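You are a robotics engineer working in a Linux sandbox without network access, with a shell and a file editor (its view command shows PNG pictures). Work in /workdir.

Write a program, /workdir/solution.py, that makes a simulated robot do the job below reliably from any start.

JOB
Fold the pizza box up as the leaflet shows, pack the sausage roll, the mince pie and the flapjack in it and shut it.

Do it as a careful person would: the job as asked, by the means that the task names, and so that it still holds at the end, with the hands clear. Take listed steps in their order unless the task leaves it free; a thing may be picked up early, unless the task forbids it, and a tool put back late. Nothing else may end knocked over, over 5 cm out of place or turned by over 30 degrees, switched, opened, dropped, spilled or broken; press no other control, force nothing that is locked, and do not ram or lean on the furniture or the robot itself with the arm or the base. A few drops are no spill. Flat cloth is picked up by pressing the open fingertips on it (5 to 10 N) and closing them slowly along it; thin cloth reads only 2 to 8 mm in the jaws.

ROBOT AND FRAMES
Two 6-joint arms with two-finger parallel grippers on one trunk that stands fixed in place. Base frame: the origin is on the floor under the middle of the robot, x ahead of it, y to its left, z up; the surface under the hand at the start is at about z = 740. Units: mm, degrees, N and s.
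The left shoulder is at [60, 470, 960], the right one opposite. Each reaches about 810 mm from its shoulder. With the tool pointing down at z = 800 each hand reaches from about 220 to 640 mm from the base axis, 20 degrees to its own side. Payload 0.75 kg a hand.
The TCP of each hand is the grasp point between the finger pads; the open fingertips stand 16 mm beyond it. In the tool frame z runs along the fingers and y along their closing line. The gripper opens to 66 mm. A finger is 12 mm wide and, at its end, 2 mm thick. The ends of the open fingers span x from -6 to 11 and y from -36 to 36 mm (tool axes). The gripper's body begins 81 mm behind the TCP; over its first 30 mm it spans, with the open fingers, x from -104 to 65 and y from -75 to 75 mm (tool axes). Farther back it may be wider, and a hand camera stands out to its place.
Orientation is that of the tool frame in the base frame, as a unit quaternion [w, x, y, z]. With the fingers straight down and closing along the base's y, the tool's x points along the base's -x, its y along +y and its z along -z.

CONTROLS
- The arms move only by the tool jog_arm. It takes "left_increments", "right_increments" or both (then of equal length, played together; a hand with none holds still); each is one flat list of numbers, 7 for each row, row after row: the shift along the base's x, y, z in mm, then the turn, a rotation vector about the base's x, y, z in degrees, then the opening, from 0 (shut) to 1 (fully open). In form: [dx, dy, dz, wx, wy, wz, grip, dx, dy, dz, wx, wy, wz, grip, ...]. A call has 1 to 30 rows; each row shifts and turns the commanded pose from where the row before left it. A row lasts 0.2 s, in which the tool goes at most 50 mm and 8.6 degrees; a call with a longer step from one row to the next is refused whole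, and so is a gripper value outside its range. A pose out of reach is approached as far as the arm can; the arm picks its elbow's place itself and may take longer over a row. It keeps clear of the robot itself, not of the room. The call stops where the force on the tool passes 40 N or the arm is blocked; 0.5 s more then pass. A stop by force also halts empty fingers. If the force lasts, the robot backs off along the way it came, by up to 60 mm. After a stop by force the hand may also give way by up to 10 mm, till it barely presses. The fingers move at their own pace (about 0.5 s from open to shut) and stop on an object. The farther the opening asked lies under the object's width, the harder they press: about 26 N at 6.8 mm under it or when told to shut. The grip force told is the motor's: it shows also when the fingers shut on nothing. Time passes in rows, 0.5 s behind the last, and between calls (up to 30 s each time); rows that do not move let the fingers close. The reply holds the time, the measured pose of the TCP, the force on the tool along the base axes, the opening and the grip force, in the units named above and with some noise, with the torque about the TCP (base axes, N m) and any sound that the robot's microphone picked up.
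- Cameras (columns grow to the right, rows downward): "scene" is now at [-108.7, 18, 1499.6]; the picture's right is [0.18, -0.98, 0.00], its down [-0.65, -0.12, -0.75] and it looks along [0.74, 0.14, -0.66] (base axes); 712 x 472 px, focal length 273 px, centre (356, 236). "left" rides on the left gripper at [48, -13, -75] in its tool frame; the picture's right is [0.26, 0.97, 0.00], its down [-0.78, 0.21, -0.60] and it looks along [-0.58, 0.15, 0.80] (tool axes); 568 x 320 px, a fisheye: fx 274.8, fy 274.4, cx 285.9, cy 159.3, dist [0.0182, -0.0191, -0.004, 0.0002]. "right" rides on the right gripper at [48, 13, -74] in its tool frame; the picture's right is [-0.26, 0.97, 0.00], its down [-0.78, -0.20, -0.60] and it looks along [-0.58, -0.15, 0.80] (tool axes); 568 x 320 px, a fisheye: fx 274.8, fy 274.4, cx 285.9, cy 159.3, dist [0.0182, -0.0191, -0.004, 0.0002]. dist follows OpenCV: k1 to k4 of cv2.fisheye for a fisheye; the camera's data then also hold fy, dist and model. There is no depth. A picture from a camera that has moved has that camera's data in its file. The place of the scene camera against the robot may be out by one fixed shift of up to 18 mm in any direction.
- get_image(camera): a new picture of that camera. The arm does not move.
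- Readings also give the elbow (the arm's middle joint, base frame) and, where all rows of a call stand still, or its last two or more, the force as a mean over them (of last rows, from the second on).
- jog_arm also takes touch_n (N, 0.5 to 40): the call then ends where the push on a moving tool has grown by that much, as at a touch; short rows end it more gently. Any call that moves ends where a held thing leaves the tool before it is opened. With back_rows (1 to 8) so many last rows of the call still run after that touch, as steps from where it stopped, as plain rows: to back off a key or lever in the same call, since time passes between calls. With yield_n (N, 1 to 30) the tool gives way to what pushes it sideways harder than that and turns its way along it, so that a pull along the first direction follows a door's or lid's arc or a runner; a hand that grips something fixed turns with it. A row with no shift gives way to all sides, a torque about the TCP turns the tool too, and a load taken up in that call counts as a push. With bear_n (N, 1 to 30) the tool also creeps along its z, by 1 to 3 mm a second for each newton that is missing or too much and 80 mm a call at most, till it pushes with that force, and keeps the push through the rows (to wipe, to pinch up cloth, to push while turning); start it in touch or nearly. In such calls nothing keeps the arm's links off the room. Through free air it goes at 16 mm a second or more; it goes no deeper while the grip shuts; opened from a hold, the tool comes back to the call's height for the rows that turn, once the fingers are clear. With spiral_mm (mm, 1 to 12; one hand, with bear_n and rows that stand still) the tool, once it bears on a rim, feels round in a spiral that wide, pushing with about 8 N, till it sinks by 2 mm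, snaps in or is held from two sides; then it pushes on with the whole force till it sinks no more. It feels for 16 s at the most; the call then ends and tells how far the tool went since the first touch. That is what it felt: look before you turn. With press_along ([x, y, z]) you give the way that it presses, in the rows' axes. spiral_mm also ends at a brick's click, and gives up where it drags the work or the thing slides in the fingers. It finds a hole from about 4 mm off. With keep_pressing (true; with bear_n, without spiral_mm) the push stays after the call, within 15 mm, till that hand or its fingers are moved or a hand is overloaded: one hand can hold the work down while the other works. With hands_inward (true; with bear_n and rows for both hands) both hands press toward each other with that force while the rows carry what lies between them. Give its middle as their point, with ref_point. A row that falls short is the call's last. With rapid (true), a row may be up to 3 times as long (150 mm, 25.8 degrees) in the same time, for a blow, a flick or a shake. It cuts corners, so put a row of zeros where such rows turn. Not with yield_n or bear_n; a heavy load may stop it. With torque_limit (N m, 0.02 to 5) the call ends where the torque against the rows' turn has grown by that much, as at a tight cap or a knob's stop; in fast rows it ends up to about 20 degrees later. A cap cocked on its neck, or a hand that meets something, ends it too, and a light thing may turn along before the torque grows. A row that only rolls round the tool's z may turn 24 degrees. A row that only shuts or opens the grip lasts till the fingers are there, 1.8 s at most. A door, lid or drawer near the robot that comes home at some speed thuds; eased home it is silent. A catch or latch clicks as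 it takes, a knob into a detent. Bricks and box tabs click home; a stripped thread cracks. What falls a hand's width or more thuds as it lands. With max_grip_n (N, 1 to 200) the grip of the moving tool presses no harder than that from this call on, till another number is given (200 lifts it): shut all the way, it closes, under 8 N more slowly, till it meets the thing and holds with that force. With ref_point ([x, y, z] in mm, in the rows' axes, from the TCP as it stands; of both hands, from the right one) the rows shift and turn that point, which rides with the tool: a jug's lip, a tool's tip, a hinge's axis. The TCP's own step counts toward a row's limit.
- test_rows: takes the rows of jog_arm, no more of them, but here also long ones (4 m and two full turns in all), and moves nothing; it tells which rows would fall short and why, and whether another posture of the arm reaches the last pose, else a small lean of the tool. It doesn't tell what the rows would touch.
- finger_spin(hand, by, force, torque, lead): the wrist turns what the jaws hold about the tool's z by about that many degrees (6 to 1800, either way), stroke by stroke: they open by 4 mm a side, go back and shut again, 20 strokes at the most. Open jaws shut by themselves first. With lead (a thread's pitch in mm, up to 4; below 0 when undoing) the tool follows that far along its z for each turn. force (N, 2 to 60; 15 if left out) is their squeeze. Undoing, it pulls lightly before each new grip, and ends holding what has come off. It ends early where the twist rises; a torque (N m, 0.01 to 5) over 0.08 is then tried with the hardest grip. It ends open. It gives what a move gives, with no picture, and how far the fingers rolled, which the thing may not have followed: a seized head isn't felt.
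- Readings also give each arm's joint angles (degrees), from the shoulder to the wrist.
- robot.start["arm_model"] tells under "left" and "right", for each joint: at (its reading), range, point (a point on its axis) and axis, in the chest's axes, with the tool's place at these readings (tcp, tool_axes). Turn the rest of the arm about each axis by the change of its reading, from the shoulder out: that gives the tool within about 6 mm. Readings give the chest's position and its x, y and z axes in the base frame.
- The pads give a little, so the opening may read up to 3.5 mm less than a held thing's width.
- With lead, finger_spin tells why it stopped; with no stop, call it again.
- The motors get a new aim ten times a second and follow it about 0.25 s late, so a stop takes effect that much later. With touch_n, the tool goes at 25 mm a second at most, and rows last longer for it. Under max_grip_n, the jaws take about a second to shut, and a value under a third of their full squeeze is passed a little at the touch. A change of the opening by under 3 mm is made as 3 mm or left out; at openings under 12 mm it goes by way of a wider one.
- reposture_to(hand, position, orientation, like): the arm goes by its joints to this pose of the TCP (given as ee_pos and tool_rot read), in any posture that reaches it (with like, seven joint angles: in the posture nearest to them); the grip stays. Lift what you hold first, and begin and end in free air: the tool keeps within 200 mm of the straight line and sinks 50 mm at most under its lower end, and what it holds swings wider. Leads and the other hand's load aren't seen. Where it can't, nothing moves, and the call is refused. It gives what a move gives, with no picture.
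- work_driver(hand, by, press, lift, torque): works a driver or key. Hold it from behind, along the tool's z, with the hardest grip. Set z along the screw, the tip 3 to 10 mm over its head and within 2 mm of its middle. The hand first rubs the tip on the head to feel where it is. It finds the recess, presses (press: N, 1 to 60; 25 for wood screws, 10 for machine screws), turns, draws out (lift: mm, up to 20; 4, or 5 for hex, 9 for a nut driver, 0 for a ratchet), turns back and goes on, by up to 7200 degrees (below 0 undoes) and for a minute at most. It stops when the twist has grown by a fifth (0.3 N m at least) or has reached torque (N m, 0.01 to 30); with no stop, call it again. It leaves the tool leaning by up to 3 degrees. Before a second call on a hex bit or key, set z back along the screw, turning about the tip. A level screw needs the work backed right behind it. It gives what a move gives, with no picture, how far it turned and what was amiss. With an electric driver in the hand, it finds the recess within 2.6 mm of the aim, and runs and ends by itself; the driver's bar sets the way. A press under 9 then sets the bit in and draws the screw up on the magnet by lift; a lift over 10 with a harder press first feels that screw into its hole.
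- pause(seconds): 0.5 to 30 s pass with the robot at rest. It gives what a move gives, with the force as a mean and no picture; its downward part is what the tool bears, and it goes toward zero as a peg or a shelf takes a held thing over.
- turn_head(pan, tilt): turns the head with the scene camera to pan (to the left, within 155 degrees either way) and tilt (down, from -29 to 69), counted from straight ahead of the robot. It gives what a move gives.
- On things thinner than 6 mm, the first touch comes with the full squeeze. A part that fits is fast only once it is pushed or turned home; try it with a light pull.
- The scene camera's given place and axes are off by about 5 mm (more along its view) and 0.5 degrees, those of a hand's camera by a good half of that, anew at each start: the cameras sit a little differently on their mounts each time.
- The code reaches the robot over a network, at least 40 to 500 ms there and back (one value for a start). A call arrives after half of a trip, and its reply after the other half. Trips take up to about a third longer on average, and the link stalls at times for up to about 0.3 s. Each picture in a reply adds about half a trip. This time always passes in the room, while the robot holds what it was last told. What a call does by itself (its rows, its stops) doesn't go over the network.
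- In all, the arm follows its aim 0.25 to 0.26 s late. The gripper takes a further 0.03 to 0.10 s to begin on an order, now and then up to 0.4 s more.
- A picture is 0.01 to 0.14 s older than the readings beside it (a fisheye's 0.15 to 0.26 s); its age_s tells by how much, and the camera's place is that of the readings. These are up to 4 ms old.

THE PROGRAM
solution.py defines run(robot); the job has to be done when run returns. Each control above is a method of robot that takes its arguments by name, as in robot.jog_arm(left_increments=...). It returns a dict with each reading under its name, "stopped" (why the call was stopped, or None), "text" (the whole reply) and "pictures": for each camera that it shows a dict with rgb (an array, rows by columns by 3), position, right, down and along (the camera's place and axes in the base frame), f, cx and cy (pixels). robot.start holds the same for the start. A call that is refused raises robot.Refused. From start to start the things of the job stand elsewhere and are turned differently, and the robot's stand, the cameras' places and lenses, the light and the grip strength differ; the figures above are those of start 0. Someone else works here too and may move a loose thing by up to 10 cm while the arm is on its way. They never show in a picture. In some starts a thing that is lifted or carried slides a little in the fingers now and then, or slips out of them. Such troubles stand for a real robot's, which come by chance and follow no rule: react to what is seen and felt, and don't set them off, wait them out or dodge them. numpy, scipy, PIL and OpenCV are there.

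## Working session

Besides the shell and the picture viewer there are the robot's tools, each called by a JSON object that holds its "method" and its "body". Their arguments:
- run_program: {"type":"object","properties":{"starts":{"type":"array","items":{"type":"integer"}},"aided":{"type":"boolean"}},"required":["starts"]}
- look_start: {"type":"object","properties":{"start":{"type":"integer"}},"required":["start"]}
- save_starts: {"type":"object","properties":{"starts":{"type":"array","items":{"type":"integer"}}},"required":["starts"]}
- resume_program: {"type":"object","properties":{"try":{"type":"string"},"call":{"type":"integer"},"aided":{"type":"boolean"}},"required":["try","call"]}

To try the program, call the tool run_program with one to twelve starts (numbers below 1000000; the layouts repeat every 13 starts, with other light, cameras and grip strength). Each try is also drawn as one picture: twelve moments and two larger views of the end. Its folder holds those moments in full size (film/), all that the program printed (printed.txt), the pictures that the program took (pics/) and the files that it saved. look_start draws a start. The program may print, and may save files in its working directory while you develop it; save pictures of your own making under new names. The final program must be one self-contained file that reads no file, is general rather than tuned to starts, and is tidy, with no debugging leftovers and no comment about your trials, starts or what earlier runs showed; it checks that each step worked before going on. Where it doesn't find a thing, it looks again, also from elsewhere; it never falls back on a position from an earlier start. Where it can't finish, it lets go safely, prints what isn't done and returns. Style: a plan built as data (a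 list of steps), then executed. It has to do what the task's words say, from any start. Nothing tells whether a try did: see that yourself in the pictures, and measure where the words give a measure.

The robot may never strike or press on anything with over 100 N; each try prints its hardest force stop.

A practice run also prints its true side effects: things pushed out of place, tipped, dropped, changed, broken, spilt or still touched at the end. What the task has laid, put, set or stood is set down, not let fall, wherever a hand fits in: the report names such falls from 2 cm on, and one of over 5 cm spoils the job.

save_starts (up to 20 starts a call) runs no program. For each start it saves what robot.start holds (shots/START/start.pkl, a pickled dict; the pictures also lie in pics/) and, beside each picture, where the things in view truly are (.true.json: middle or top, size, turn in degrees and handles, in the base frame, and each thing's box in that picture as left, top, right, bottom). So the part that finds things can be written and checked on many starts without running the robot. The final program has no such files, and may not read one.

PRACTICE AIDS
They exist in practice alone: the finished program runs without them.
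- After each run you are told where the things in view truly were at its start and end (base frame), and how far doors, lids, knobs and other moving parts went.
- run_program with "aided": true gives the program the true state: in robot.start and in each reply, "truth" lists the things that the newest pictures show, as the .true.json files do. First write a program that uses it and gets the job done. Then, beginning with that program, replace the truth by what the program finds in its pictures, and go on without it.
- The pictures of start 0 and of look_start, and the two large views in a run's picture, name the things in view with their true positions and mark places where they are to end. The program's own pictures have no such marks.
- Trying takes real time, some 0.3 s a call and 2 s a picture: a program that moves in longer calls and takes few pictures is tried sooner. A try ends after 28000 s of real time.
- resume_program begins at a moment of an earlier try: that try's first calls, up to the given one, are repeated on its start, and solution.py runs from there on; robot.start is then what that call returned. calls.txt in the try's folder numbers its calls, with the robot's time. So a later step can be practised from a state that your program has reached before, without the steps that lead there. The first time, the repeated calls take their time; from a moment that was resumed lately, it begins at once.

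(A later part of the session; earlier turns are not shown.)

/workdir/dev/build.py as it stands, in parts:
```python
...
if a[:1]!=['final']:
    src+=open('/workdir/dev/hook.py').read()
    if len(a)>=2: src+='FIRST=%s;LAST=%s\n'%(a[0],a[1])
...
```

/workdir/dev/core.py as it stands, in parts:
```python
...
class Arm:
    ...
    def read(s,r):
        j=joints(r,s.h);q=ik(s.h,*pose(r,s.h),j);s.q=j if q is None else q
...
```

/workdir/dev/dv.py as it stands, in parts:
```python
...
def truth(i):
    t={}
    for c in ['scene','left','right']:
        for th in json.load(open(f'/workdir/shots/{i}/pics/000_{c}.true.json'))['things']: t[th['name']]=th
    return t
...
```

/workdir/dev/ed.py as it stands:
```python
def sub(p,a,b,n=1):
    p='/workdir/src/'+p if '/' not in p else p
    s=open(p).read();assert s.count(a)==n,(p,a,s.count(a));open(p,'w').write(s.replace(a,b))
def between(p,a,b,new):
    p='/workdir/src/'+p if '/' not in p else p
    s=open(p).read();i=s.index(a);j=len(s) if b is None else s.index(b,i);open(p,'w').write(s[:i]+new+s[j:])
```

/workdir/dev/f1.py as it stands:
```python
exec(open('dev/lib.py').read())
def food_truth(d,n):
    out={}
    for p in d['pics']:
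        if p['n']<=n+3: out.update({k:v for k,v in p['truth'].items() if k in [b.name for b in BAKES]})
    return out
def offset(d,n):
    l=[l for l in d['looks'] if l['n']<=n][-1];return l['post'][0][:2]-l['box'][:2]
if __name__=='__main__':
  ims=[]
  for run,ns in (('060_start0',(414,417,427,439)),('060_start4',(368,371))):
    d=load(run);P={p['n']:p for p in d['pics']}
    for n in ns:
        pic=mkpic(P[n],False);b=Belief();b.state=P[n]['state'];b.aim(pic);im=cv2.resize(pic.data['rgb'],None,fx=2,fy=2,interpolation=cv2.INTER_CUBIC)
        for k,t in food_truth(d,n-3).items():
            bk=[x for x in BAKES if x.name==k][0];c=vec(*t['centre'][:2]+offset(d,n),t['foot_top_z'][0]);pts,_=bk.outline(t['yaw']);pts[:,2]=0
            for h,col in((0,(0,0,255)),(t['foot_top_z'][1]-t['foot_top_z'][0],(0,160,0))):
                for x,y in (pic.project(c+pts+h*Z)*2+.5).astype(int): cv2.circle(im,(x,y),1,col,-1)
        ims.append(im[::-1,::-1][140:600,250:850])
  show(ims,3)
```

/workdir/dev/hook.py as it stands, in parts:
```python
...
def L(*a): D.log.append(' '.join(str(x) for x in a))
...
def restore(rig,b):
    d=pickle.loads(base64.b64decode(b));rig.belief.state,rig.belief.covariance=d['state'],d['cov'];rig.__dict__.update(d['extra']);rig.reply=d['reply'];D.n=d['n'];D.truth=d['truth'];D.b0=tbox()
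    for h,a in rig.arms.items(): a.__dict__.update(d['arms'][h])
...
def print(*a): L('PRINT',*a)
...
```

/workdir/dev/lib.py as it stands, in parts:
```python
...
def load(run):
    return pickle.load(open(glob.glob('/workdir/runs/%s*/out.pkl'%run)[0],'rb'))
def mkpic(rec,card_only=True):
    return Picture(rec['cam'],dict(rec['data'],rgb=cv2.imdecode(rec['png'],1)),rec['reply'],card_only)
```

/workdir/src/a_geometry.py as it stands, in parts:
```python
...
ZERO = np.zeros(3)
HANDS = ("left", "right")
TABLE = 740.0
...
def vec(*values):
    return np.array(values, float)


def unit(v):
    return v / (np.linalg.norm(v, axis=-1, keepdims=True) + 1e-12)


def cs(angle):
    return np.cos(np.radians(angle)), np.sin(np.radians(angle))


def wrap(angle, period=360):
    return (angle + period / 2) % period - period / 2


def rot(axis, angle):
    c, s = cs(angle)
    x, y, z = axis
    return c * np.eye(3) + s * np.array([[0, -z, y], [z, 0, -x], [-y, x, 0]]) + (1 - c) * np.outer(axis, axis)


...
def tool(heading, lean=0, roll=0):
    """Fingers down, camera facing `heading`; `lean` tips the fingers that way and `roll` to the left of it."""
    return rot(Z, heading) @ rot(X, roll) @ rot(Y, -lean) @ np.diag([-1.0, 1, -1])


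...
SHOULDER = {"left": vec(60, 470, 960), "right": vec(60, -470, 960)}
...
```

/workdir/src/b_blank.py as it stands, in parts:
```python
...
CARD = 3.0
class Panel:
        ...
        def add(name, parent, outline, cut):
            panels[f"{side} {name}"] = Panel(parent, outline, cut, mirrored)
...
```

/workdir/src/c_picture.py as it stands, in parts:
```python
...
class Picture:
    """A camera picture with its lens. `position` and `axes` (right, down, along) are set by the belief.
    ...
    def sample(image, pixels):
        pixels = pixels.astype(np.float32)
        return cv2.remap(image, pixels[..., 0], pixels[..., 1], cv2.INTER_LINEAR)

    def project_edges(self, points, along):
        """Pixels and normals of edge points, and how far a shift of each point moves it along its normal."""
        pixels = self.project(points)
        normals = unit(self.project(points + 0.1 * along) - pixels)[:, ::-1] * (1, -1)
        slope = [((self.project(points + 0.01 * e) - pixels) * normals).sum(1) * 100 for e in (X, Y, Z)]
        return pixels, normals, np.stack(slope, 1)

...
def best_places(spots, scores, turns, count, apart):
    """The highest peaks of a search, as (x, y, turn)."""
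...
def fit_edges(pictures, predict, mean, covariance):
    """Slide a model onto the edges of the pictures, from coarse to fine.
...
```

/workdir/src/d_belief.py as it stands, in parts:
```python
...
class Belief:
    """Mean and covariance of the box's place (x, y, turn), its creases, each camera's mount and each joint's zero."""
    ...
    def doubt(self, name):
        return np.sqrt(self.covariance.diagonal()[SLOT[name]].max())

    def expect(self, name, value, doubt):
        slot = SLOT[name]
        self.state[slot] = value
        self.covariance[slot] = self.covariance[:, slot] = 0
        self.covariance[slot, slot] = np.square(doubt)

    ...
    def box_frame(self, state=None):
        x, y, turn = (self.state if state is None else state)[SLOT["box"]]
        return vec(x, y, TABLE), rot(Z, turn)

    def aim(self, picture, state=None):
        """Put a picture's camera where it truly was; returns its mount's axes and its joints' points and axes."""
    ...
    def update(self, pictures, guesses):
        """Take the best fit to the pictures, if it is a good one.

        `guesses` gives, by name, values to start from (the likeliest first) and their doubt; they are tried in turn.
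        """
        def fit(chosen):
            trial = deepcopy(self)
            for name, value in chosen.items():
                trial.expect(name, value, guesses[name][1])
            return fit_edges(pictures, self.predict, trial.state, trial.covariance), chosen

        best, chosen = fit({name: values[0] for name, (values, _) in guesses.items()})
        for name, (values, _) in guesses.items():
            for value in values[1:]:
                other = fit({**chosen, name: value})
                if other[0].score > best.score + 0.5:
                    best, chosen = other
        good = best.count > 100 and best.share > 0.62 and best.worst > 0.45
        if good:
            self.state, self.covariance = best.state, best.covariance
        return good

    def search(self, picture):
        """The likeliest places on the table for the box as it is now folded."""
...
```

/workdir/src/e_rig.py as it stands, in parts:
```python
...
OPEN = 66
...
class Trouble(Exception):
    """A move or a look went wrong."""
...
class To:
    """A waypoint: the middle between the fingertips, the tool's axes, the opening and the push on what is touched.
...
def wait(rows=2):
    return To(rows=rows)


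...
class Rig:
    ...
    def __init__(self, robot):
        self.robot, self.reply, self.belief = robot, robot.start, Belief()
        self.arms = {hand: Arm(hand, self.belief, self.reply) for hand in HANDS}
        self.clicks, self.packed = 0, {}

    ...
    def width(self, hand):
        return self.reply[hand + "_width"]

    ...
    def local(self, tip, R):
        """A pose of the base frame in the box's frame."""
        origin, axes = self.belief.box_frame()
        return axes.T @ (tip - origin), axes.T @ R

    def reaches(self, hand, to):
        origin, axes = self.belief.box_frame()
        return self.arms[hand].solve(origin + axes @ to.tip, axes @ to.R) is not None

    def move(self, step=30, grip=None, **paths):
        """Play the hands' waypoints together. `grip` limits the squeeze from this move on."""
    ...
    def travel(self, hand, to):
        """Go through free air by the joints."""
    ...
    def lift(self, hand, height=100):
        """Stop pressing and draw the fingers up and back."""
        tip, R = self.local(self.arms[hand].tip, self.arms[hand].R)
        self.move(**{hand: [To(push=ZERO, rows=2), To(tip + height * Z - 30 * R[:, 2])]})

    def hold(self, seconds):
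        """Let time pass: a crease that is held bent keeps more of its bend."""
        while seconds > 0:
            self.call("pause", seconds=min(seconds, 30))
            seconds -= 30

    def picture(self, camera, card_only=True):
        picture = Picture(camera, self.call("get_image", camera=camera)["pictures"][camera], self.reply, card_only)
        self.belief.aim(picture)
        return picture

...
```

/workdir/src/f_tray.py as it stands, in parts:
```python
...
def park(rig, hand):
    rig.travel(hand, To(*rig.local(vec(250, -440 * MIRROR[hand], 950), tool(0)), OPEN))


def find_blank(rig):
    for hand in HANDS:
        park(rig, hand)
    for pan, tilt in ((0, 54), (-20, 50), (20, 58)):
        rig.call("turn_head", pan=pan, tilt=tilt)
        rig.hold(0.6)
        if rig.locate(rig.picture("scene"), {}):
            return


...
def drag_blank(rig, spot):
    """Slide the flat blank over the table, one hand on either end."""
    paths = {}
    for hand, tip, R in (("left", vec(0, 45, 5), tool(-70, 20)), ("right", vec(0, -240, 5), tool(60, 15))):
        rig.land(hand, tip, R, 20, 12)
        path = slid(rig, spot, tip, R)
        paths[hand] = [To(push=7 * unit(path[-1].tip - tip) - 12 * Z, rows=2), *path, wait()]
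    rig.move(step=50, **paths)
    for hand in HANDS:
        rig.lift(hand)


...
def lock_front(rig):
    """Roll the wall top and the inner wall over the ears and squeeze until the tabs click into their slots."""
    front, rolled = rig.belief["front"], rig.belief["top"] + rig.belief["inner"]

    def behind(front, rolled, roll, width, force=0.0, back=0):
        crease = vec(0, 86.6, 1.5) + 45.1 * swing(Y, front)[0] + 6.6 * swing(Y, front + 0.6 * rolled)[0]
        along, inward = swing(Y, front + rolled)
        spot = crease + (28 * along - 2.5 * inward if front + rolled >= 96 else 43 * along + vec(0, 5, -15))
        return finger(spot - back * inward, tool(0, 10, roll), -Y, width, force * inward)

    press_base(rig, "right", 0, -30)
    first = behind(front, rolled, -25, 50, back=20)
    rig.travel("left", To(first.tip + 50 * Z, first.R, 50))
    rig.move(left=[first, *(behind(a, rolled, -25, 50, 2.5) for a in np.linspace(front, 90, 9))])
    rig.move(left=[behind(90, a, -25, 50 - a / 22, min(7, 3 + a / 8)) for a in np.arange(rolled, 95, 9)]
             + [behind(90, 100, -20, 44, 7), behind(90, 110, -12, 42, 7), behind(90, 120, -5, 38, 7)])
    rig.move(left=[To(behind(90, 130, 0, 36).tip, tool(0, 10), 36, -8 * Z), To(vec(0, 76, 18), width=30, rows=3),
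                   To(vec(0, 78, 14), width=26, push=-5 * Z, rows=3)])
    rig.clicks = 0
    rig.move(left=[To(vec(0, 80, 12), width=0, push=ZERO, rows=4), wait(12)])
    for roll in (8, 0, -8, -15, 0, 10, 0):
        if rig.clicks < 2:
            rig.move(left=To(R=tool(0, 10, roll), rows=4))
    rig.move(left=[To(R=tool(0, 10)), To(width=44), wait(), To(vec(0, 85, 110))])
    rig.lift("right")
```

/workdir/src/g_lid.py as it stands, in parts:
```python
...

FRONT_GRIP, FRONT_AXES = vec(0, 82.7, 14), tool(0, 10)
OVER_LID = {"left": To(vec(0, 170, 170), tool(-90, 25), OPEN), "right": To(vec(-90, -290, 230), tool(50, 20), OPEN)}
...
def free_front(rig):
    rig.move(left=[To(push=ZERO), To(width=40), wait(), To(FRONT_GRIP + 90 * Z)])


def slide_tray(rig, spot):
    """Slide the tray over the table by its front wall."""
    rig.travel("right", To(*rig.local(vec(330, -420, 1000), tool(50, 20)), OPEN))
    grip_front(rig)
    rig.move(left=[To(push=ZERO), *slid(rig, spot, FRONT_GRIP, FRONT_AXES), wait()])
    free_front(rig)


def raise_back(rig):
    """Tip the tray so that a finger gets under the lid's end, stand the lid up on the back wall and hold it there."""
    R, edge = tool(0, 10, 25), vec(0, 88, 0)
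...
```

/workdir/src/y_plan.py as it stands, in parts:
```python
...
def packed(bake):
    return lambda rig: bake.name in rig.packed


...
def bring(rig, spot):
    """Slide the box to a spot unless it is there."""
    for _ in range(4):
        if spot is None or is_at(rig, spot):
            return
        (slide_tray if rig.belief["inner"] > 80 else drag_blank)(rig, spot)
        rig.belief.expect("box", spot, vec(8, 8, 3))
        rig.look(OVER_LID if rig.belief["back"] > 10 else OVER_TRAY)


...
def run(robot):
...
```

View /workdir/pics/m.png

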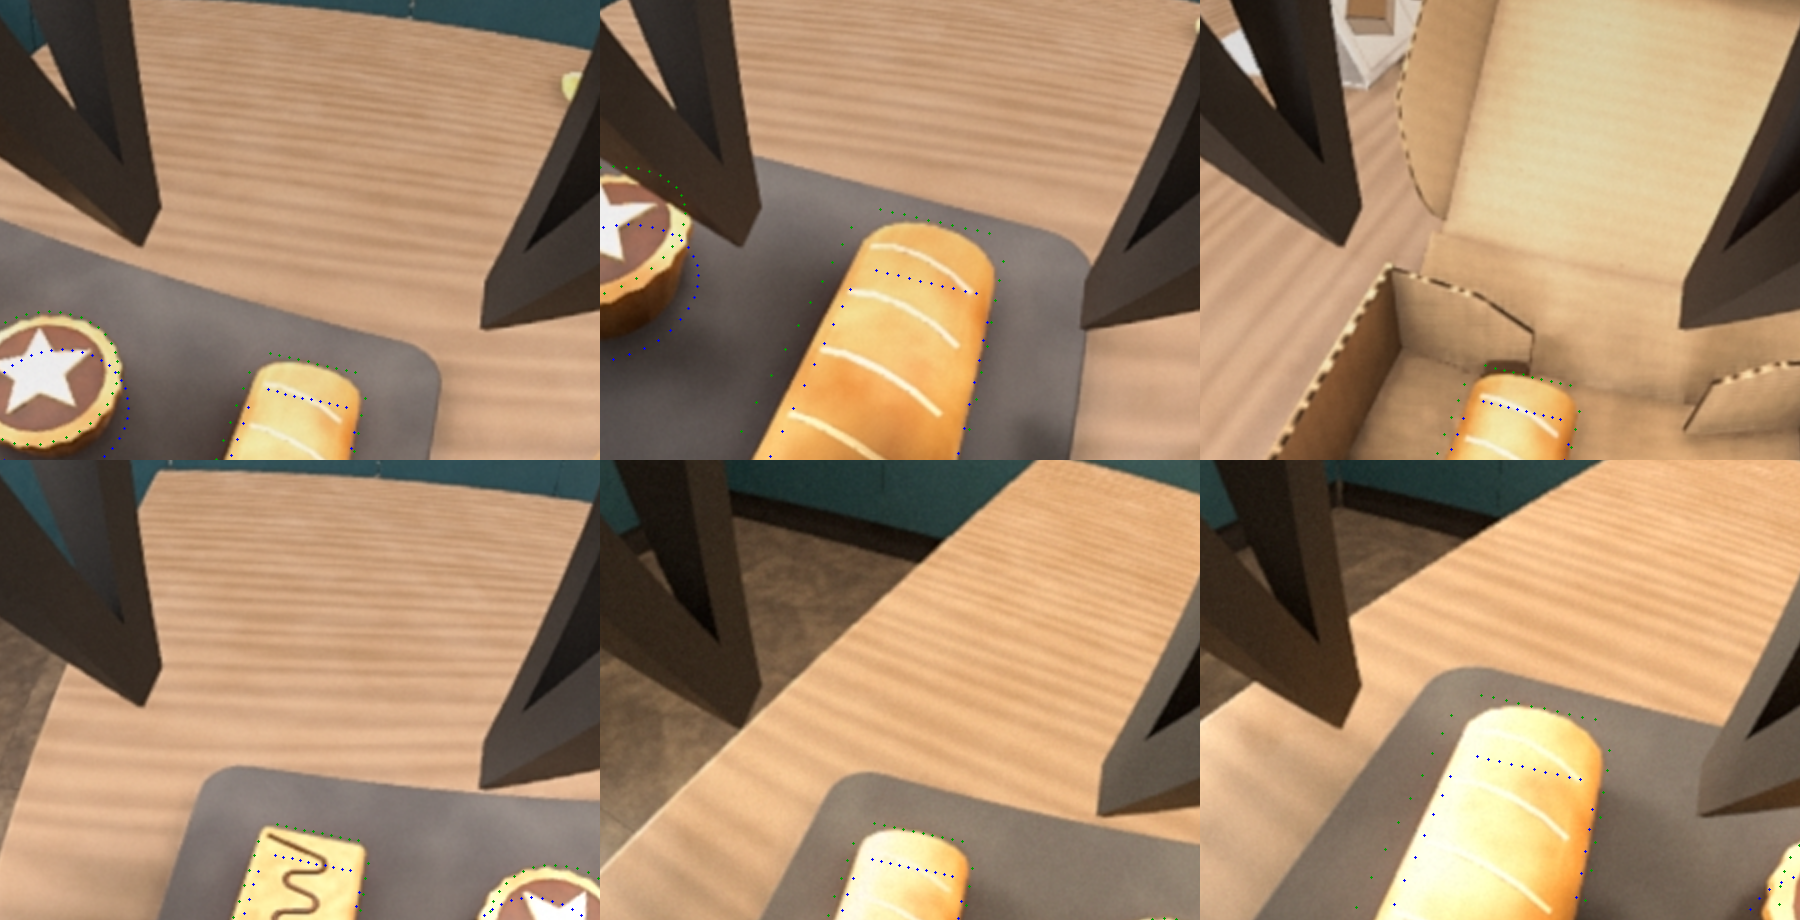

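```bash
cd /workdir; python - <<'E'
exec(open('/workdir/dev/ed.py').read())
between('h_food.py','@dataclass\nclass Bake','SLATE = ','''@dataclass
class Bake:
    """`corners` span its shape, from the middle of its foot with x along it; `spot` is its place in the box."""
    name: str
    corners: np.ndarray
    spot: np.ndarray
    lean: float

    @property
    def size(self):
        return np.ptp(self.corners, axis=0)

    @property
    def round(self):
        return self.size[0] < 1.1 * self.size[1]

    def outline(self, turn, eye):
        """Points on the outline that is seen from `eye`, and its direction there."""
        corners = self.corners @ rot(Z, turn).T
        rays, across = corners - eye, np.linalg.svd(eye[None])[2][1:]
        ring = corners[cv2.convexHull(np.float32(rays @ across.T / (rays @ eye)[:, None] * 1e5), returnPoints=False)[:, 0]]
        sides = np.roll(ring, -1, 0) - ring
        ends = np.cumsum(np.linalg.norm(sides, axis=1))
        way = (np.arange(48) + 0.5) / 48 * ends[-1]
        side = np.searchsorted(ends, way)
        return ring[side] + sides[side] - (ends[side] - way)[:, None] * unit(sides[side]), unit(sides[side])

    def predict(self, picture, place):
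        points, along = self.outline(place[3], picture.position - place[:3])
        pixels, normals, slope = picture.project_edges(place[:3] + points, along)
        return pixels, normals, np.c_[slope, np.radians(np.cross(points, slope) @ Z)]

    def fit(self, pictures, place, doubt):
        """Fit the place (x, y and z of the foot, turn)."""
        return fit_edges(pictures, self.predict, place, np.diag(vec(doubt, doubt, 2.5, doubt) ** 2))


CIRCLE = np.transpose(cs(np.arange(0, 360, 10)))
BAKES = [Bake("sausage roll", vec(*((x, 19 * c, 9 + (13 if s > 0 else 9) * s) for x in (-40, 40) for c, s in CIRCLE)),
              vec(31, -30, CARD), 20),
         Bake("mince pie", vec(*((r * c, r * s, z) for r, z in ((22, 0), (27, 20)) for c, s in CIRCLE)),
              vec(0, 38, CARD), 10),
         Bake("flapjack", vec(*product((-35, 35), (-18, 18), (0, 19))), vec(-31, -30, CARD), 20)]
''')
E
cat > dev/f2.py <<'E'
exec(open('dev/f1.py').read().split("if __name__")[0])
from scipy.optimize import minimize
S=[]
for run in('060_start0','060_start4','060_start2','060_start6'):
    d=load(run);T0=food_truth(d,60);L=[l for l in d['looks'] if l['n']>40]
    for p in d['pics']:
        if p['cam']!='left' or not(p['n']<36 or p['n']>410 and run[-1]=='0' and p['n']<420 or 360<p['n']<375 and run[-1]=='4'): continue
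        pic=mkpic(p,False);b=Belief();b.state=L[1]['post'][0];b.aim(pic);off=L[1]['post'][0][:2]-L[1]['box'][:2]
        for bk in BAKES:
            t=T0[bk.name];c=vec(*t['centre'][:2]+off,t['foot_top_z'][0],t['yaw']);px,_,_=bk.predict(pic,c)
            if (pic.sample(pic.clear,px[:,None])>.99).mean()>.7 and np.linalg.norm(pic.position-c[:3])<300: S.append((bk.name,pic,c,run,p['n']))
def shape(name,v):
    if name[0]=='s': return vec(*((x,v[1]*np.sign(c)*abs(c)**v[4],v[2]+((v[3]-v[2]) if s>0 else v[2])*np.sign(s)*abs(s)**v[4]) for x in(-v[0],v[0]) for c,s in CIRCLE))
    if name[0]=='m': return vec(*((r*c,r*s,z) for r,z in((v[0],0),(v[1],v[2])) for c,s in CIRCLE))
    return vec(*product((-v[0],v[0]),(-v[1],v[1]),(0,v[2])))
for bk,v0 in zip(BAKES,([40,19,9,22,1],[22,27,20],[35,18,19])):
    own=[s for s in S if s[0]==bk.name];v=vec(*v0)
    def ev(v,pr=False):
        bk.corners=shape(bk.name,v);F=[bk.fit([s[1]],s[2],2) for s in own];E=np.array([f.state-s[2] for f,s in zip(F,own)])
        if pr: print(bk.name,len(own),v,'share %.2f min %.2f'%(np.mean([f.share for f in F]),min(f.share for f in F)),'mean',E.mean(0),'sd',E.std(0))
        return np.mean([f.share for f in F])-.002*(E[:,:3]**2).sum(1).mean()
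    best=ev(v,True)
    for st in(2,1,.5):
        for i in range(len(v)):
            for sg in(1,-1):
                while 1:
                    w=v.copy();w[i]+=sg*st*(.1 if i==4 else 1);e=ev(w) if w[i]>0 else -1
                    if e>best: best,v=e,w
                    else: break
    ev(v,True)
E
time python dev/f2.py
```

```text
sausage roll 6 [40. 19.  9. 22.  1.] share 0.77 min 0.57 mean [-0.01 -0.08 -1.44 -0.33] sd [0.87 0.97 1.02 0.32]
sausage roll 6 [38.  19.   4.  22.   0.8] share 0.85 min 0.80 mean [-0.33 -0.33 -0.54 -0.25] sd [1.1  0.86 0.85 0.24]
mince pie 7 [22. 27. 20.] share 0.77 min 0.72 mean [ 1.44 -0.12 -0.39 -0.07] sd [0.76 1.31 1.18 0.14]
mince pie 7 [20.  27.5 20. ] share 0.85 min 0.82 mean [ 0.66 -1.01 -0.43  0.03] sd [0.73 0.51 0.77 0.09]
flapjack 6 [35. 18. 19.] share 0.78 min 0.61 mean [ 0.56  1.32 -2.17 -0.16] sd [1.84 1.76 2.14 0.39]
flapjack 6 [34.  17.5 16.5] share 0.86 min 0.85 mean [ 0.9  -0.55  1.53 -0.41] sd [0.68 0.34 1.51 0.35]
real	0m5.100s
user	0m4.763s
sys	0m0.176s
```

```bash
cd /workdir; python - <<'E'
exec(open('/workdir/dev/ed.py').read())
between('h_food.py','CIRCLE = ',None,'''CIRCLE = np.transpose(cs(np.arange(0, 360, 10)))
ARCH = [(19 * c, 5 + (17 if s > 0 else 5) * s) for c, s in np.sign(CIRCLE) * np.abs(CIRCLE) ** 0.8]
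BAKES = [Bake("sausage roll", vec(*((x, y, z) for x in (-38.5, 38.5) for y, z in ARCH)), vec(32, -29, CARD), 20),
         Bake("mince pie", vec(*((r * c, r * s, z) for r, z in ((20, 0), (27.5, 20)) for c, s in CIRCLE)),
              vec(0, 39, CARD), 10),
         Bake("flapjack", vec(*product((-34.5, 34.5), (-17.5, 17.5), (0, 17.5))), vec(-32, -30, CARD), 20)]
SLATE = TABLE + 8
SOFT_GRIP = 4


def over(rig, bake, place, height):
    """The left hand's open fingers astride a bake. Higher up they keep back, so that the camera sees all of it."""
    toward = np.degrees(np.arctan2(*(place[:3] - SHOULDER["left"])[1::-1]))
    heading = toward if bake.round else toward + wrap(place[3] - toward, 180)
    back = max(0, 0.8 * height - 22) * rot(Z, heading) @ X
    return To(*rig.local(place[:3] + height * Z - back, tool(heading, bake.lean)), OPEN)


def inspect(rig, bake, place, doubt, scene=()):
    """Where the left hand's camera sees this bake near a place, or None."""
    rig.hold(0.6)
    pictures = [rig.picture("left", card_only=False), *scene]
    fits = {other.name: other.fit(pictures, place, doubt) for other in BAKES}
    own = fits[bake.name]
    return own.state if own.share > 0.65 and own.score == max(fit.score for fit in fits.values()) else None


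def find_bake(rig, bake):
    """Search the table from the head, then check the likeliest places from close above."""
    park(rig, "left")
    rig.hold(0.6)
    scene = rig.picture("scene", card_only=False)
    spots = np.mgrid[220:680:4, -100:540:4, SLATE:SLATE + 1].reshape(3, -1).T
    scores, turns = scene.search(lambda turn: bake.outline(turn, scene.position - spots.mean(0)), spots,
                                 [0] if bake.round else range(0, 180, 10), 1.0)
    for x, y, turn in best_places(spots, scores, turns, 5, 45):
        place = vec(x, y, SLATE, turn)
        view = over(rig, bake, place, 100)
        if rig.reaches("left", view):
            rig.travel("left", view)
            place = inspect(rig, bake, place, 8, [scene])
            if place is not None:
                return place
    raise Trouble(f"the {bake.name} is not seen")


def note_if_packed(rig, bake, place):
    """Count a bake as packed if it lies on the base, near its place and clear of where the lid's wings and flap go."""
    if place is not None:
        foot, R = rig.local(place[:3], rot(Z, place[3]))
        if np.abs(foot + bake.corners @ R.T)[:, :2].max() < 73 and np.linalg.norm(foot - bake.spot) < 14:
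            rig.packed.add(bake.name)
    return bake.name in rig.packed


def pack(rig, bake):
    """Take a bake softly, carry it low over the front wall and set it down in its place."""
    place = find_bake(rig, bake)
    if note_if_packed(rig, bake, place):
        return
    rig.move(left=[over(rig, bake, place, 45), wait()])
    place = inspect(rig, bake, place, 3)
    if place is None:
        raise Trouble(f"the {bake.name} has moved")
    grasp = over(rig, bake, place, 6)
    rig.move(left=[To(grasp.tip + 26 * Z, grasp.R, rows=2), wait(), To(grasp.tip, rows=3), wait()])
    rig.move(left=[To(width=0), wait(6)], grip=SOFT_GRIP)
    R, down = tool(-90, bake.lean), bake.spot + 5 * Z
    for path in ([To(grasp.tip + 36 * Z, rows=4)], [To(vec(down[0], 150, 48), R, rows=6)],
                 [To(vec(down[0], 140, 66), rows=2), To(vec(*down[:2], 66), rows=5), wait()],
                 [To(down + 15 * Z, rows=4), wait(), To(down, rows=3), wait()]):
        if abs(rig.width("left") + 3 - bake.size[1]) > 7:
            raise Trouble(f"the {bake.name} is not in the fingers")
        rig.move(left=path, step=20)
    rig.move(left=[To(width=min(OPEN, rig.width("left") + 10)), wait(3), To(down + 60 * Z, rows=4)])
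    rig.move(left=To(vec(down[0], down[1] + 58, 103), width=OPEN, rows=4), grip=200)
    origin, axes = rig.belief.box_frame()
    note_if_packed(rig, bake, inspect(rig, bake, vec(*origin + axes @ bake.spot, rig.belief["box"][2] + 90), 6))
''')
sub('e_rig.py','self.clicks, self.packed = 0, {}','self.clicks, self.packed = 0, set()')
sub('/workdir/dev/hook.py',"rig.__dict__.update(d['extra']);","rig.__dict__.update(d['extra']);rig.packed=set(rig.packed);")
sub('g_lid.py','''wait()])
    free_front(rig)


def raise_back''','''wait()])
    rig.belief.expect("box", spot, vec(5, 5, 3))
    free_front(rig)


def raise_back''')
sub('g_lid.py','vec(0, 82.7, 14)','vec(0, 85.5, 14)')
sub('y_plan.py','''        rig.belief.expect("box", spot, vec(8, 8, 3))
''','')
sub('f_tray.py','''    for hand in HANDS:
        rig.lift(hand)
''','''    rig.belief.expect("box", spot, vec(6, 6, 3))
    for hand in HANDS:
        rig.lift(hand)
''')
sub('f_tray.py','(("left", vec(0, 45, 5), tool(-70, 20)), ("right", vec(0, -240, 5), tool(60, 15)))','(("left", vec(0, 15, 5), tool(-70, 20)), ("right", vec(0, -255, 5), tool(60, 15)))')
between('d_belief.py','''        `guesses` gives, by name''','''        good = best.count''','''        `guesses` gives, by name, values to start from (the likeliest first) and their doubt.
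        They are run through all together, then one name at a time.
        """
        def fit(chosen):
            trial = deepcopy(self)
            for name, index in chosen.items():
                trial.expect(name, guesses[name][0][index], guesses[name][1])
            return fit_edges(pictures, self.predict, trial.state, trial.covariance)

        counts = {name: len(values) for name, (values, _) in guesses.items()}
        changes = [{name: int(k * count) for name, count in counts.items()} for k in np.arange(0, 1, 0.125)]
        changes += [{name: index} for name, count in counts.items() for index in range(count)]
        best, chosen, tried = None, {}, []
        for change in changes:
            trial = {**chosen, **change}
            if trial not in tried:
                tried.append(trial)
                other = fit(trial)
                if best is None or other.score > best.score + 0.5:
                    best, chosen = other, trial
''')
between('f_tray.py','''    rig.move(left=[behind(90, a, -25, 50 - a / 22''',None,'''    for part in ((rolled, 45), (45, 75), (75, 95)):
      if part[1] > rolled:
        rig.move(left=[behind(np.interp(a, (0, 40, 90), (89, 86, 80)), a, -25, 50 - a / 22, min(7, 3 + a / 8))
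                   for a in np.arange(max(rolled, part[0]), part[1], 9)])
    rig.move(left=[behind(80, 105, -20, 46, 7), behind(81, 117, -12, 44, 7)])
    rig.move(left=[behind(83, 128, -5, 40, 7)])
    rig.move(left=[To(behind(86, 135, 0, 36).tip, tool(0, 10), 36, -8 * Z), To(vec(0, 78, 21), width=28, push=-5 * Z, rows=3)])
    rig.clicks = 0
    for _ in range(3):
        rig.move(left=[To(vec(0, 83, 17), width=0, push=ZERO, rows=4), wait(6)], grip=16)
        rig.move(left=[To(vec(0, 83, 12), push=-14 * Z, rows=4), wait()])
        rig.move(left=[To(vec(0, 83, 8), push=-24 * Z, rows=4), wait()])
        if rig.clicks >= 2:
            break
        rig.move(left=[To(width=16, push=ZERO, rows=2), To(vec(0, 80, 19), rows=3)])
    rig.move(left=[To(push=ZERO), To(width=44), wait(), To(vec(0, 85, 110))], grip=200)
    rig.lift("right")
''')
sub('f_tray.py','np.linspace(front, 90, 9)','np.linspace(front, 89, 9)')
E
python - <<'E'
import os;os.chdir('/workdir')
exec(open('dev/lib.py').read())
import re
TN={'front':'front wall','top':'wall top','inner':'inner wall'}
for run,ns in(('060_start6',(239,265,300)),('060_start2',(254,280,306)),('060_start0',(249,))):
    d=load(run);P={p['n']:p for p in d['pics']}
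    for l in d['looks']:
        if l['n'] in ns:
            b=Belief();b.state,b.covariance=l['pre'][0].copy(),l['pre'][1].copy();g=dict(l['guesses'])
            for n,most,prev in(('front',89,44),('top',81,1),('inner',98,1)): g[n]=(np.linspace(most,prev,1+int((abs(most-prev)+12)/20)),8)
            t=time.time();b.update([mkpic(P[n]) for n in l['pics']],g);print(run,l['n'],'%.1fs'%(time.time()-t),[(round(b[n]),l['truth'].get(n)) for n in TN])
E
cat > dev/f3.py <<'E'
exec(open('dev/lib.py').read())
for s in range(13):
    st=pickle.load(open(f'shots/{s}/start.pkl','rb'));T=dv.truth(s);b=Belief();scene=Picture('scene',st['pictures']['scene'],st,False);b.aim(scene);out=[]
    spots = np.mgrid[220:680:4, -100:540:4, SLATE:SLATE + 1].reshape(3, -1).T
    for bake in BAKES:
        scores, turns = scene.search(lambda turn: bake.outline(turn, scene.position - spots.mean(0)), spots,[0] if bake.round else range(0, 180, 10), 1.0)
        out.append(''.join(next((k.name[0] for k in BAKES if np.linalg.norm(p[:2]-T[k.name]['centre'][:2])<20),'.') for p in best_places(spots,scores,turns,5,45)))
    print(s,out)
E
python dev/f3.py; python dev/build.py 10 11 060_start2 236; grep -n "^23[4-7]" runs/060_start2/calls.txt | cut -c1-100
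```

```text
060_start6 239 3.2s [(49, 51.3), (18, 26.5), (38, 23.6)]
060_start6 265 4.7s [(46, 51.8), (78, 33.0), (28, 69.7)]
060_start6 300 3.0s [(47, 51.8), (35, 19.5), (61, 69.6)]
060_start2 254 4.0s [(50, 51.2), (32, 30.7), (14, 13.4)]
060_start2 280 3.2s [(54, 52.1), (-15, 21.3), (47, 10.7)]
060_start2 306 3.9s [(50, 53.4), (-1, 8.1), (30, 12.4)]
060_start0 249 3.5s [(87, 89.5), (92, 78.8), (96, 100.2)]
0 ['sf...', 'mf...', 'sf..m']
1 ['sf...', 'mf...', 'sf...']
2 ['.....', '.f..s', '.....']
3 ['fs...', 'm.f..', 'fs...']
4 ['sf...', 'm....', 'sf...']
5 ['s....', '.fs..', '.s...']
6 ['sf...', 'm....', 'sf...']
7 ['.....', '.f...', '.....']
8 ['.s...', 'm....', 'f.s..']
9 ['sf...', 'm.f.s', 'fs...']
10 ['.f...', 'mfs..', '.....']
11 ['s....', '...s.', '.s...']
12 ['sf...', 'm.s..', 'fs...']
234:234 528.4 s get_image
235:235 528.6 s get_image
236:236 528.8 s get_image
237:237 531.1 s reposture_to
```

{"method": "resume_program", "body": {"try": "060_start2", "call": 236, "aided": true}}

```text
start 2: the program ran to its end; ended at 620 s after 54 calls; force stops 1, the hardest at 40 N; side effects: none; picture: runs/061_start2/film.png
truly, at the start (base frame, mm): pizza box middle [429.0, -110.0, 742.0], turned -159.0 degrees; sausage roll middle [474.0, 226.0, 759.0], turned -10.0 degrees; pizza box inside top [430.0, -112.0, 743.0], turned -159.0 degrees; mince pie middle [495.0, 308.0, 759.0], turned -14.0 degrees; flapjack middle [516.0, 391.0, 757.0], turned -19.0 degrees; slate board middle [495.0, 308.0, 744.0], turned -14.0 degrees; pizza box right front ear middle [292.0, -42.0, 742.0], turned to 0.0 degrees (shut 90.0, open 0.0); pizza box front wall middle [391.0, -8.0, 742.0], turned to -0.0 degrees (shut 90.0, open 0.0); pizza box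 wall top middle [381.0, 16.0, 742.0], turned to 0.0 degrees (shut 90.0, open 0.0); pizza box right side middle [331.0, -147.0, 742.0], turned to -0.0 degrees (shut 90.0, open 0.0); pizza box inner wall middle [373.0, 40.0, 742.0], turned to 0.0 degrees (shut 90.0, open 0.0); pizza box left front ear middle [487.0, 31.0, 742.0], turned to 0.0 degrees (shut 90.0, open 0.0); pizza box left side middle [526.0, -74.0, 742.0], turned to -0.0 degrees (shut 90.0, open 0.0); pizza box right back ear middle [370.0, -248.0, 742.0], turned to -0.0 degrees (shut 90.0, open 0.0); pizza box back wall middle [467.0, -212.0, 742.0], turned to -0.0 degrees (shut 90.0, open 0.0); pizza box left back ear middle [564.0, -175.0, 742.0], turned to -0.0 degrees (shut 90.0, open 0.0)
truly, at the end (base frame, mm): pizza box middle [385.0, -61.0, 741.0], turned 178.0 degrees; sausage roll middle [474.0, 226.0, 759.0], turned -10.0 degrees; pizza box inside top [385.0, -62.0, 743.0], turned 178.0 degrees; mince pie middle [495.0, 308.0, 759.0], turned -14.0 degrees; flapjack middle [516.0, 391.0, 757.0], turned -19.0 degrees; pizza box wall top middle [388.0, 23.0, 787.0], turned to 79.4 degrees (shut 90.0, open 0.0); pizza box lid middle [378.0, -274.0, 742.0], turned to -0.0 degrees (shut 90.0, open 0.0); pizza box right back ear middle [300.0, -167.0, 764.0], turned to -0.6 degrees (shut 90.0, open 0.0); pizza box front wall middle [388.0, 26.0, 764.0], turned to 89.5 degrees (shut 90.0, open 0.0); pizza box left back ear middle [464.0, -172.0, 764.0], turned to -1.1 degrees (shut 90.0, open 0.0); pizza box back wall middle [382.0, -170.0, 741.0], turned to 0.0 degrees (shut 90.0, open 0.0); pizza box inner wall middle [388.0, 19.0, 766.0], turned to 99.6 degrees (shut 90.0, open 0.0); pizza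 box right front ear middle [334.0, 25.0, 765.0], turned to 89.6 degrees (shut 90.0, open 0.0); pizza box right lid wing middle [284.0, -274.0, 742.0], turned to 0.1 degrees (shut 90.0, open 0.0); pizza box left lid wing middle [473.0, -280.0, 742.0], turned to 1.3 degrees (shut 90.0, open 0.0); pizza box lid flap middle [375.0, -373.0, 742.0], turned to 0.1 degrees (shut 90.0, open 0.0)
truly, parts that move: pizza box right front ear turns from 90 (shut) to 0 (open) degrees: 0 at the start, -9 to 161.8 on the way, 89.6 at the end; pizza box front wall turns from 90 (shut) to 0 (open) degrees: -0 at the start, -0 to 93.7 on the way, 89.5 at the end; pizza box wall top turns from 90 (shut) to 0 (open) degrees: 0 at the start, 0 to 96.6 on the way, 79.4 at the end; pizza box right side turns from 90 (shut) to 0 (open) degrees: -0 at the start, -0 to 138.7 on the way, 88.7 at the end; pizza box inner wall turns from 90 (shut) to 0 (open) degrees: 0 at the start, 0 to 108 on the way, 99.6 at the end; pizza box left front ear turns from 90 (shut) to 0 (open) degrees: 0 at the start, -3.5 to 133.5 on the way, 89.6 at the end; pizza box left side turns from 90 (shut) to 0 (open) degrees: -0 at the start, -0 to 136.1 on the way, 88.7 at the end; pizza box right back ear turns from 90 (shut) to 0 (open) degrees: -0 at the start, -8.9 to -0 on the way, -0.6 at the end
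2
```

```bash
cd /workdir; cut -c1-150 runs/061_start2/log.txt
```

```text
== #236 roll the inner wall over the ears and lock it t=528.3
#238 travel<land fr=43 ns=83 fs=76 nfe=96 ffe=79
#239 land<press_bas r (1,-30,6) e(1,-0,0) F(-1,-4,20) w20.0  
#242 lock_fron<counted l (-1,116,73) e(-1,-1,2) F(-6,7,4) w49.6  fr=86 to=4 in=3 ffe=89
#243 lock_fron<counted l (-1,92,67) e(-1,-2,1) F(-4,8,6) w49.6  fr=94 to=20 in=12 nfe=125 ffe=105
#244 lock_fron<counted l (-2,83,57) e(-2,-3,1) F(-5,6,8) w47.0  to=42
#245 lock_fron<counted l (-2,81,48) e(-2,-2,1) F(-5,3,9) w47.5  to=62 fs=81 nfe=110 ffe=110
#246 lock_fron<counted l (-1,79,48) e(-1,-3,10) F(-11,11,20) w44.0  to=58 in=31
#247 lock_fron<counted l (-1,78,49) e(-1,-3,15) F(-12,14,23) w39.8  to=60 fs=85
  #248 stopped in row 4 (left hand): the force on the tool passed its limit at 40 N (the readings are from after the stop); the commanded pose is now 
#248 lock_fron<counted l (-0,73,51) e(-0,-5,30) F(1,-0,3) w32.5  fr=91 to=64 ns=86 ffe=103
PRINT roll the inner wall over the ears and lock it: stopped in row 4 (left hand): the force on the tool passed its limit at 40 N (the readings are fr
#249 let_go l (3,68,142) e(3,-5,12) F(0,-0,-4) w52.4  fr=52 to=33 in=14 ns=83 fs=81 nfe=97 ffe=80
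#250 let_go r (3,-27,137) e(3,3,7) F(-0,1,-6) w40.5  
#258 LOOK look<look ok 80%/79%/1307 [378. -62.  -2.] d [-6.  -0.2 -0.1] fr=51/52 to=34/33 in=14/14 ns=78/~83 nfe=99/97 fs=83/~81 ffe=78/80
#261 land<press_bas r (1,-29,6) e(1,1,0) F(-4,-6,24) w20.2  
#264 lock_fron<counted l (-2,89,62) e(-2,1,-1) F(-7,8,2) w49.8  fr=88 to=40 ffe=93
#265 lock_fron<counted l (-3,85,58) e(-3,-2,-0) F(-5,6,5) w47.0  to=42 in=22
#266 lock_fron<counted l (-3,82,45) e(-3,-1,-1) F(-3,4,8) w47.5  fr=85 to=62 in=28
#267 lock_fron<counted l (-3,82,36) e(-3,0,-2) F(-4,5,6) w45.4  to=80 in=36 ns=90 fs=88 ffe=89
#268 lock_fron<counted l (-3,83,30) e(-3,2,-4) F(-7,6,7) w40.5  fr=87 to=91 in=41 nfe=91
#269 lock_fron<counted l (-3,76,19) e(-3,-2,-2) F(-3,3,4) w28.7  to=97 in=51
#270 lock_fron<counted l (-2,80,18) e(-2,-3,1) F(7,-13,-6) w20.9  in=63
#271 lock_fron<counted l (-2,80,17) e(-2,-3,5) F(-4,4,22) w20.9  
#272 lock_fron<counted l (-2,79,15) e(-2,-4,7) F(-4,4,30) w21.6  
#273 lock_fron<counted l (-2,81,17) e(-2,1,-2) F(-2,3,-11) w19.0  to=86 in=77
#274 lock_fron<counted l (-2,82,17) e(-2,-1,0) F(6,-8,-7) w17.4  to=82 in=83
#275 lock_fron<counted l (-2,81,15) e(-2,-2,3) F(-6,8,19) w17.6  
#276 lock_fron<counted l (-1,81,11) e(-1,-2,3) F(1,-4,26) w18.3  
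#277 lock_fron<counted l (-2,82,15) e(-2,2,-4) F(-0,2,-9) w16.7  to=77 in=91
#278 lock_fron<counted l (-1,86,15) e(-1,3,-2) F(4,-6,-8) w8.5  fr=90 to=72 in=108
  #279 heard: click, click
#279 lock_fron<counted l (-1,86,11) e(-1,3,-1) F(-3,5,18) w8.7  to=80 in=101
#280 lock_fron<counted l (-1,86,5) e(-1,3,-3) F(-3,4,23) w8.5  
#281 lock_fron<counted l (1,86,110) e(1,1,0) F(0,-0,-5) w43.5  
#290 LOOK look<look ok 77%/67%/1297 [379. -61.  -2.] d [-5.7  0.  -0.2] fr=87/90 to=100/79 in=87/100 ns=84/~89 nfe=93/90 fs=90/~89 ffe=83/90
PRINT Done: the box is folded, packed and shut.
== #290 end t=619.1 fr=90 to=79 in=100 nfe=90
```

```bash
cd /workdir; ls; ls src dev; wc -l src/*.py; ls runs | tail -20
```

```text
dev
pics
runs
shots
solution.py
src
start0
dev:
build.py
cal1.py
cal4.pkl
core.py
core_old.py
core_v1.py
dry.py
dry2.py
dv.py
ed.py
f1.py
f2.py
f3.py
fit0.py
geo_truth.py
hook.py
ident.py
ident2.py
ident3.pkl
ident3.py
ident4.pkl
ident4.py
ident5.py
kid.py
kid2.py
lg.py
lib.py
lib0.py
mk.sh
mont.py
prim.py
reach.py
s.sh
t1.py
t2.py
t3.py
t4.py
t5.py
zoom.py

src:
a_geometry.py
b_blank.py
c_picture.py
d_belief.py
e_rig.py
f_tray.py
g_lid.py
h_food.py
i_shut.py
y_plan.py
  126 src/a_geometry.py
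  108 src/b_blank.py
  147 src/c_picture.py
  109 src/d_belief.py
  207 src/e_rig.py
  243 src/f_tray.py
  141 src/g_lid.py
  117 src/h_food.py
   60 src/i_shut.py
  108 src/y_plan.py
 1366 total
056_start6
056_start7
056_start8
056_start9
057_start0
057_start4
057_start6
057_start9
058_start0
058_start4
058_start6
059_start0
059_start2
059_start4
059_start6
060_start0
060_start2
060_start4
060_start6
061_start2
```

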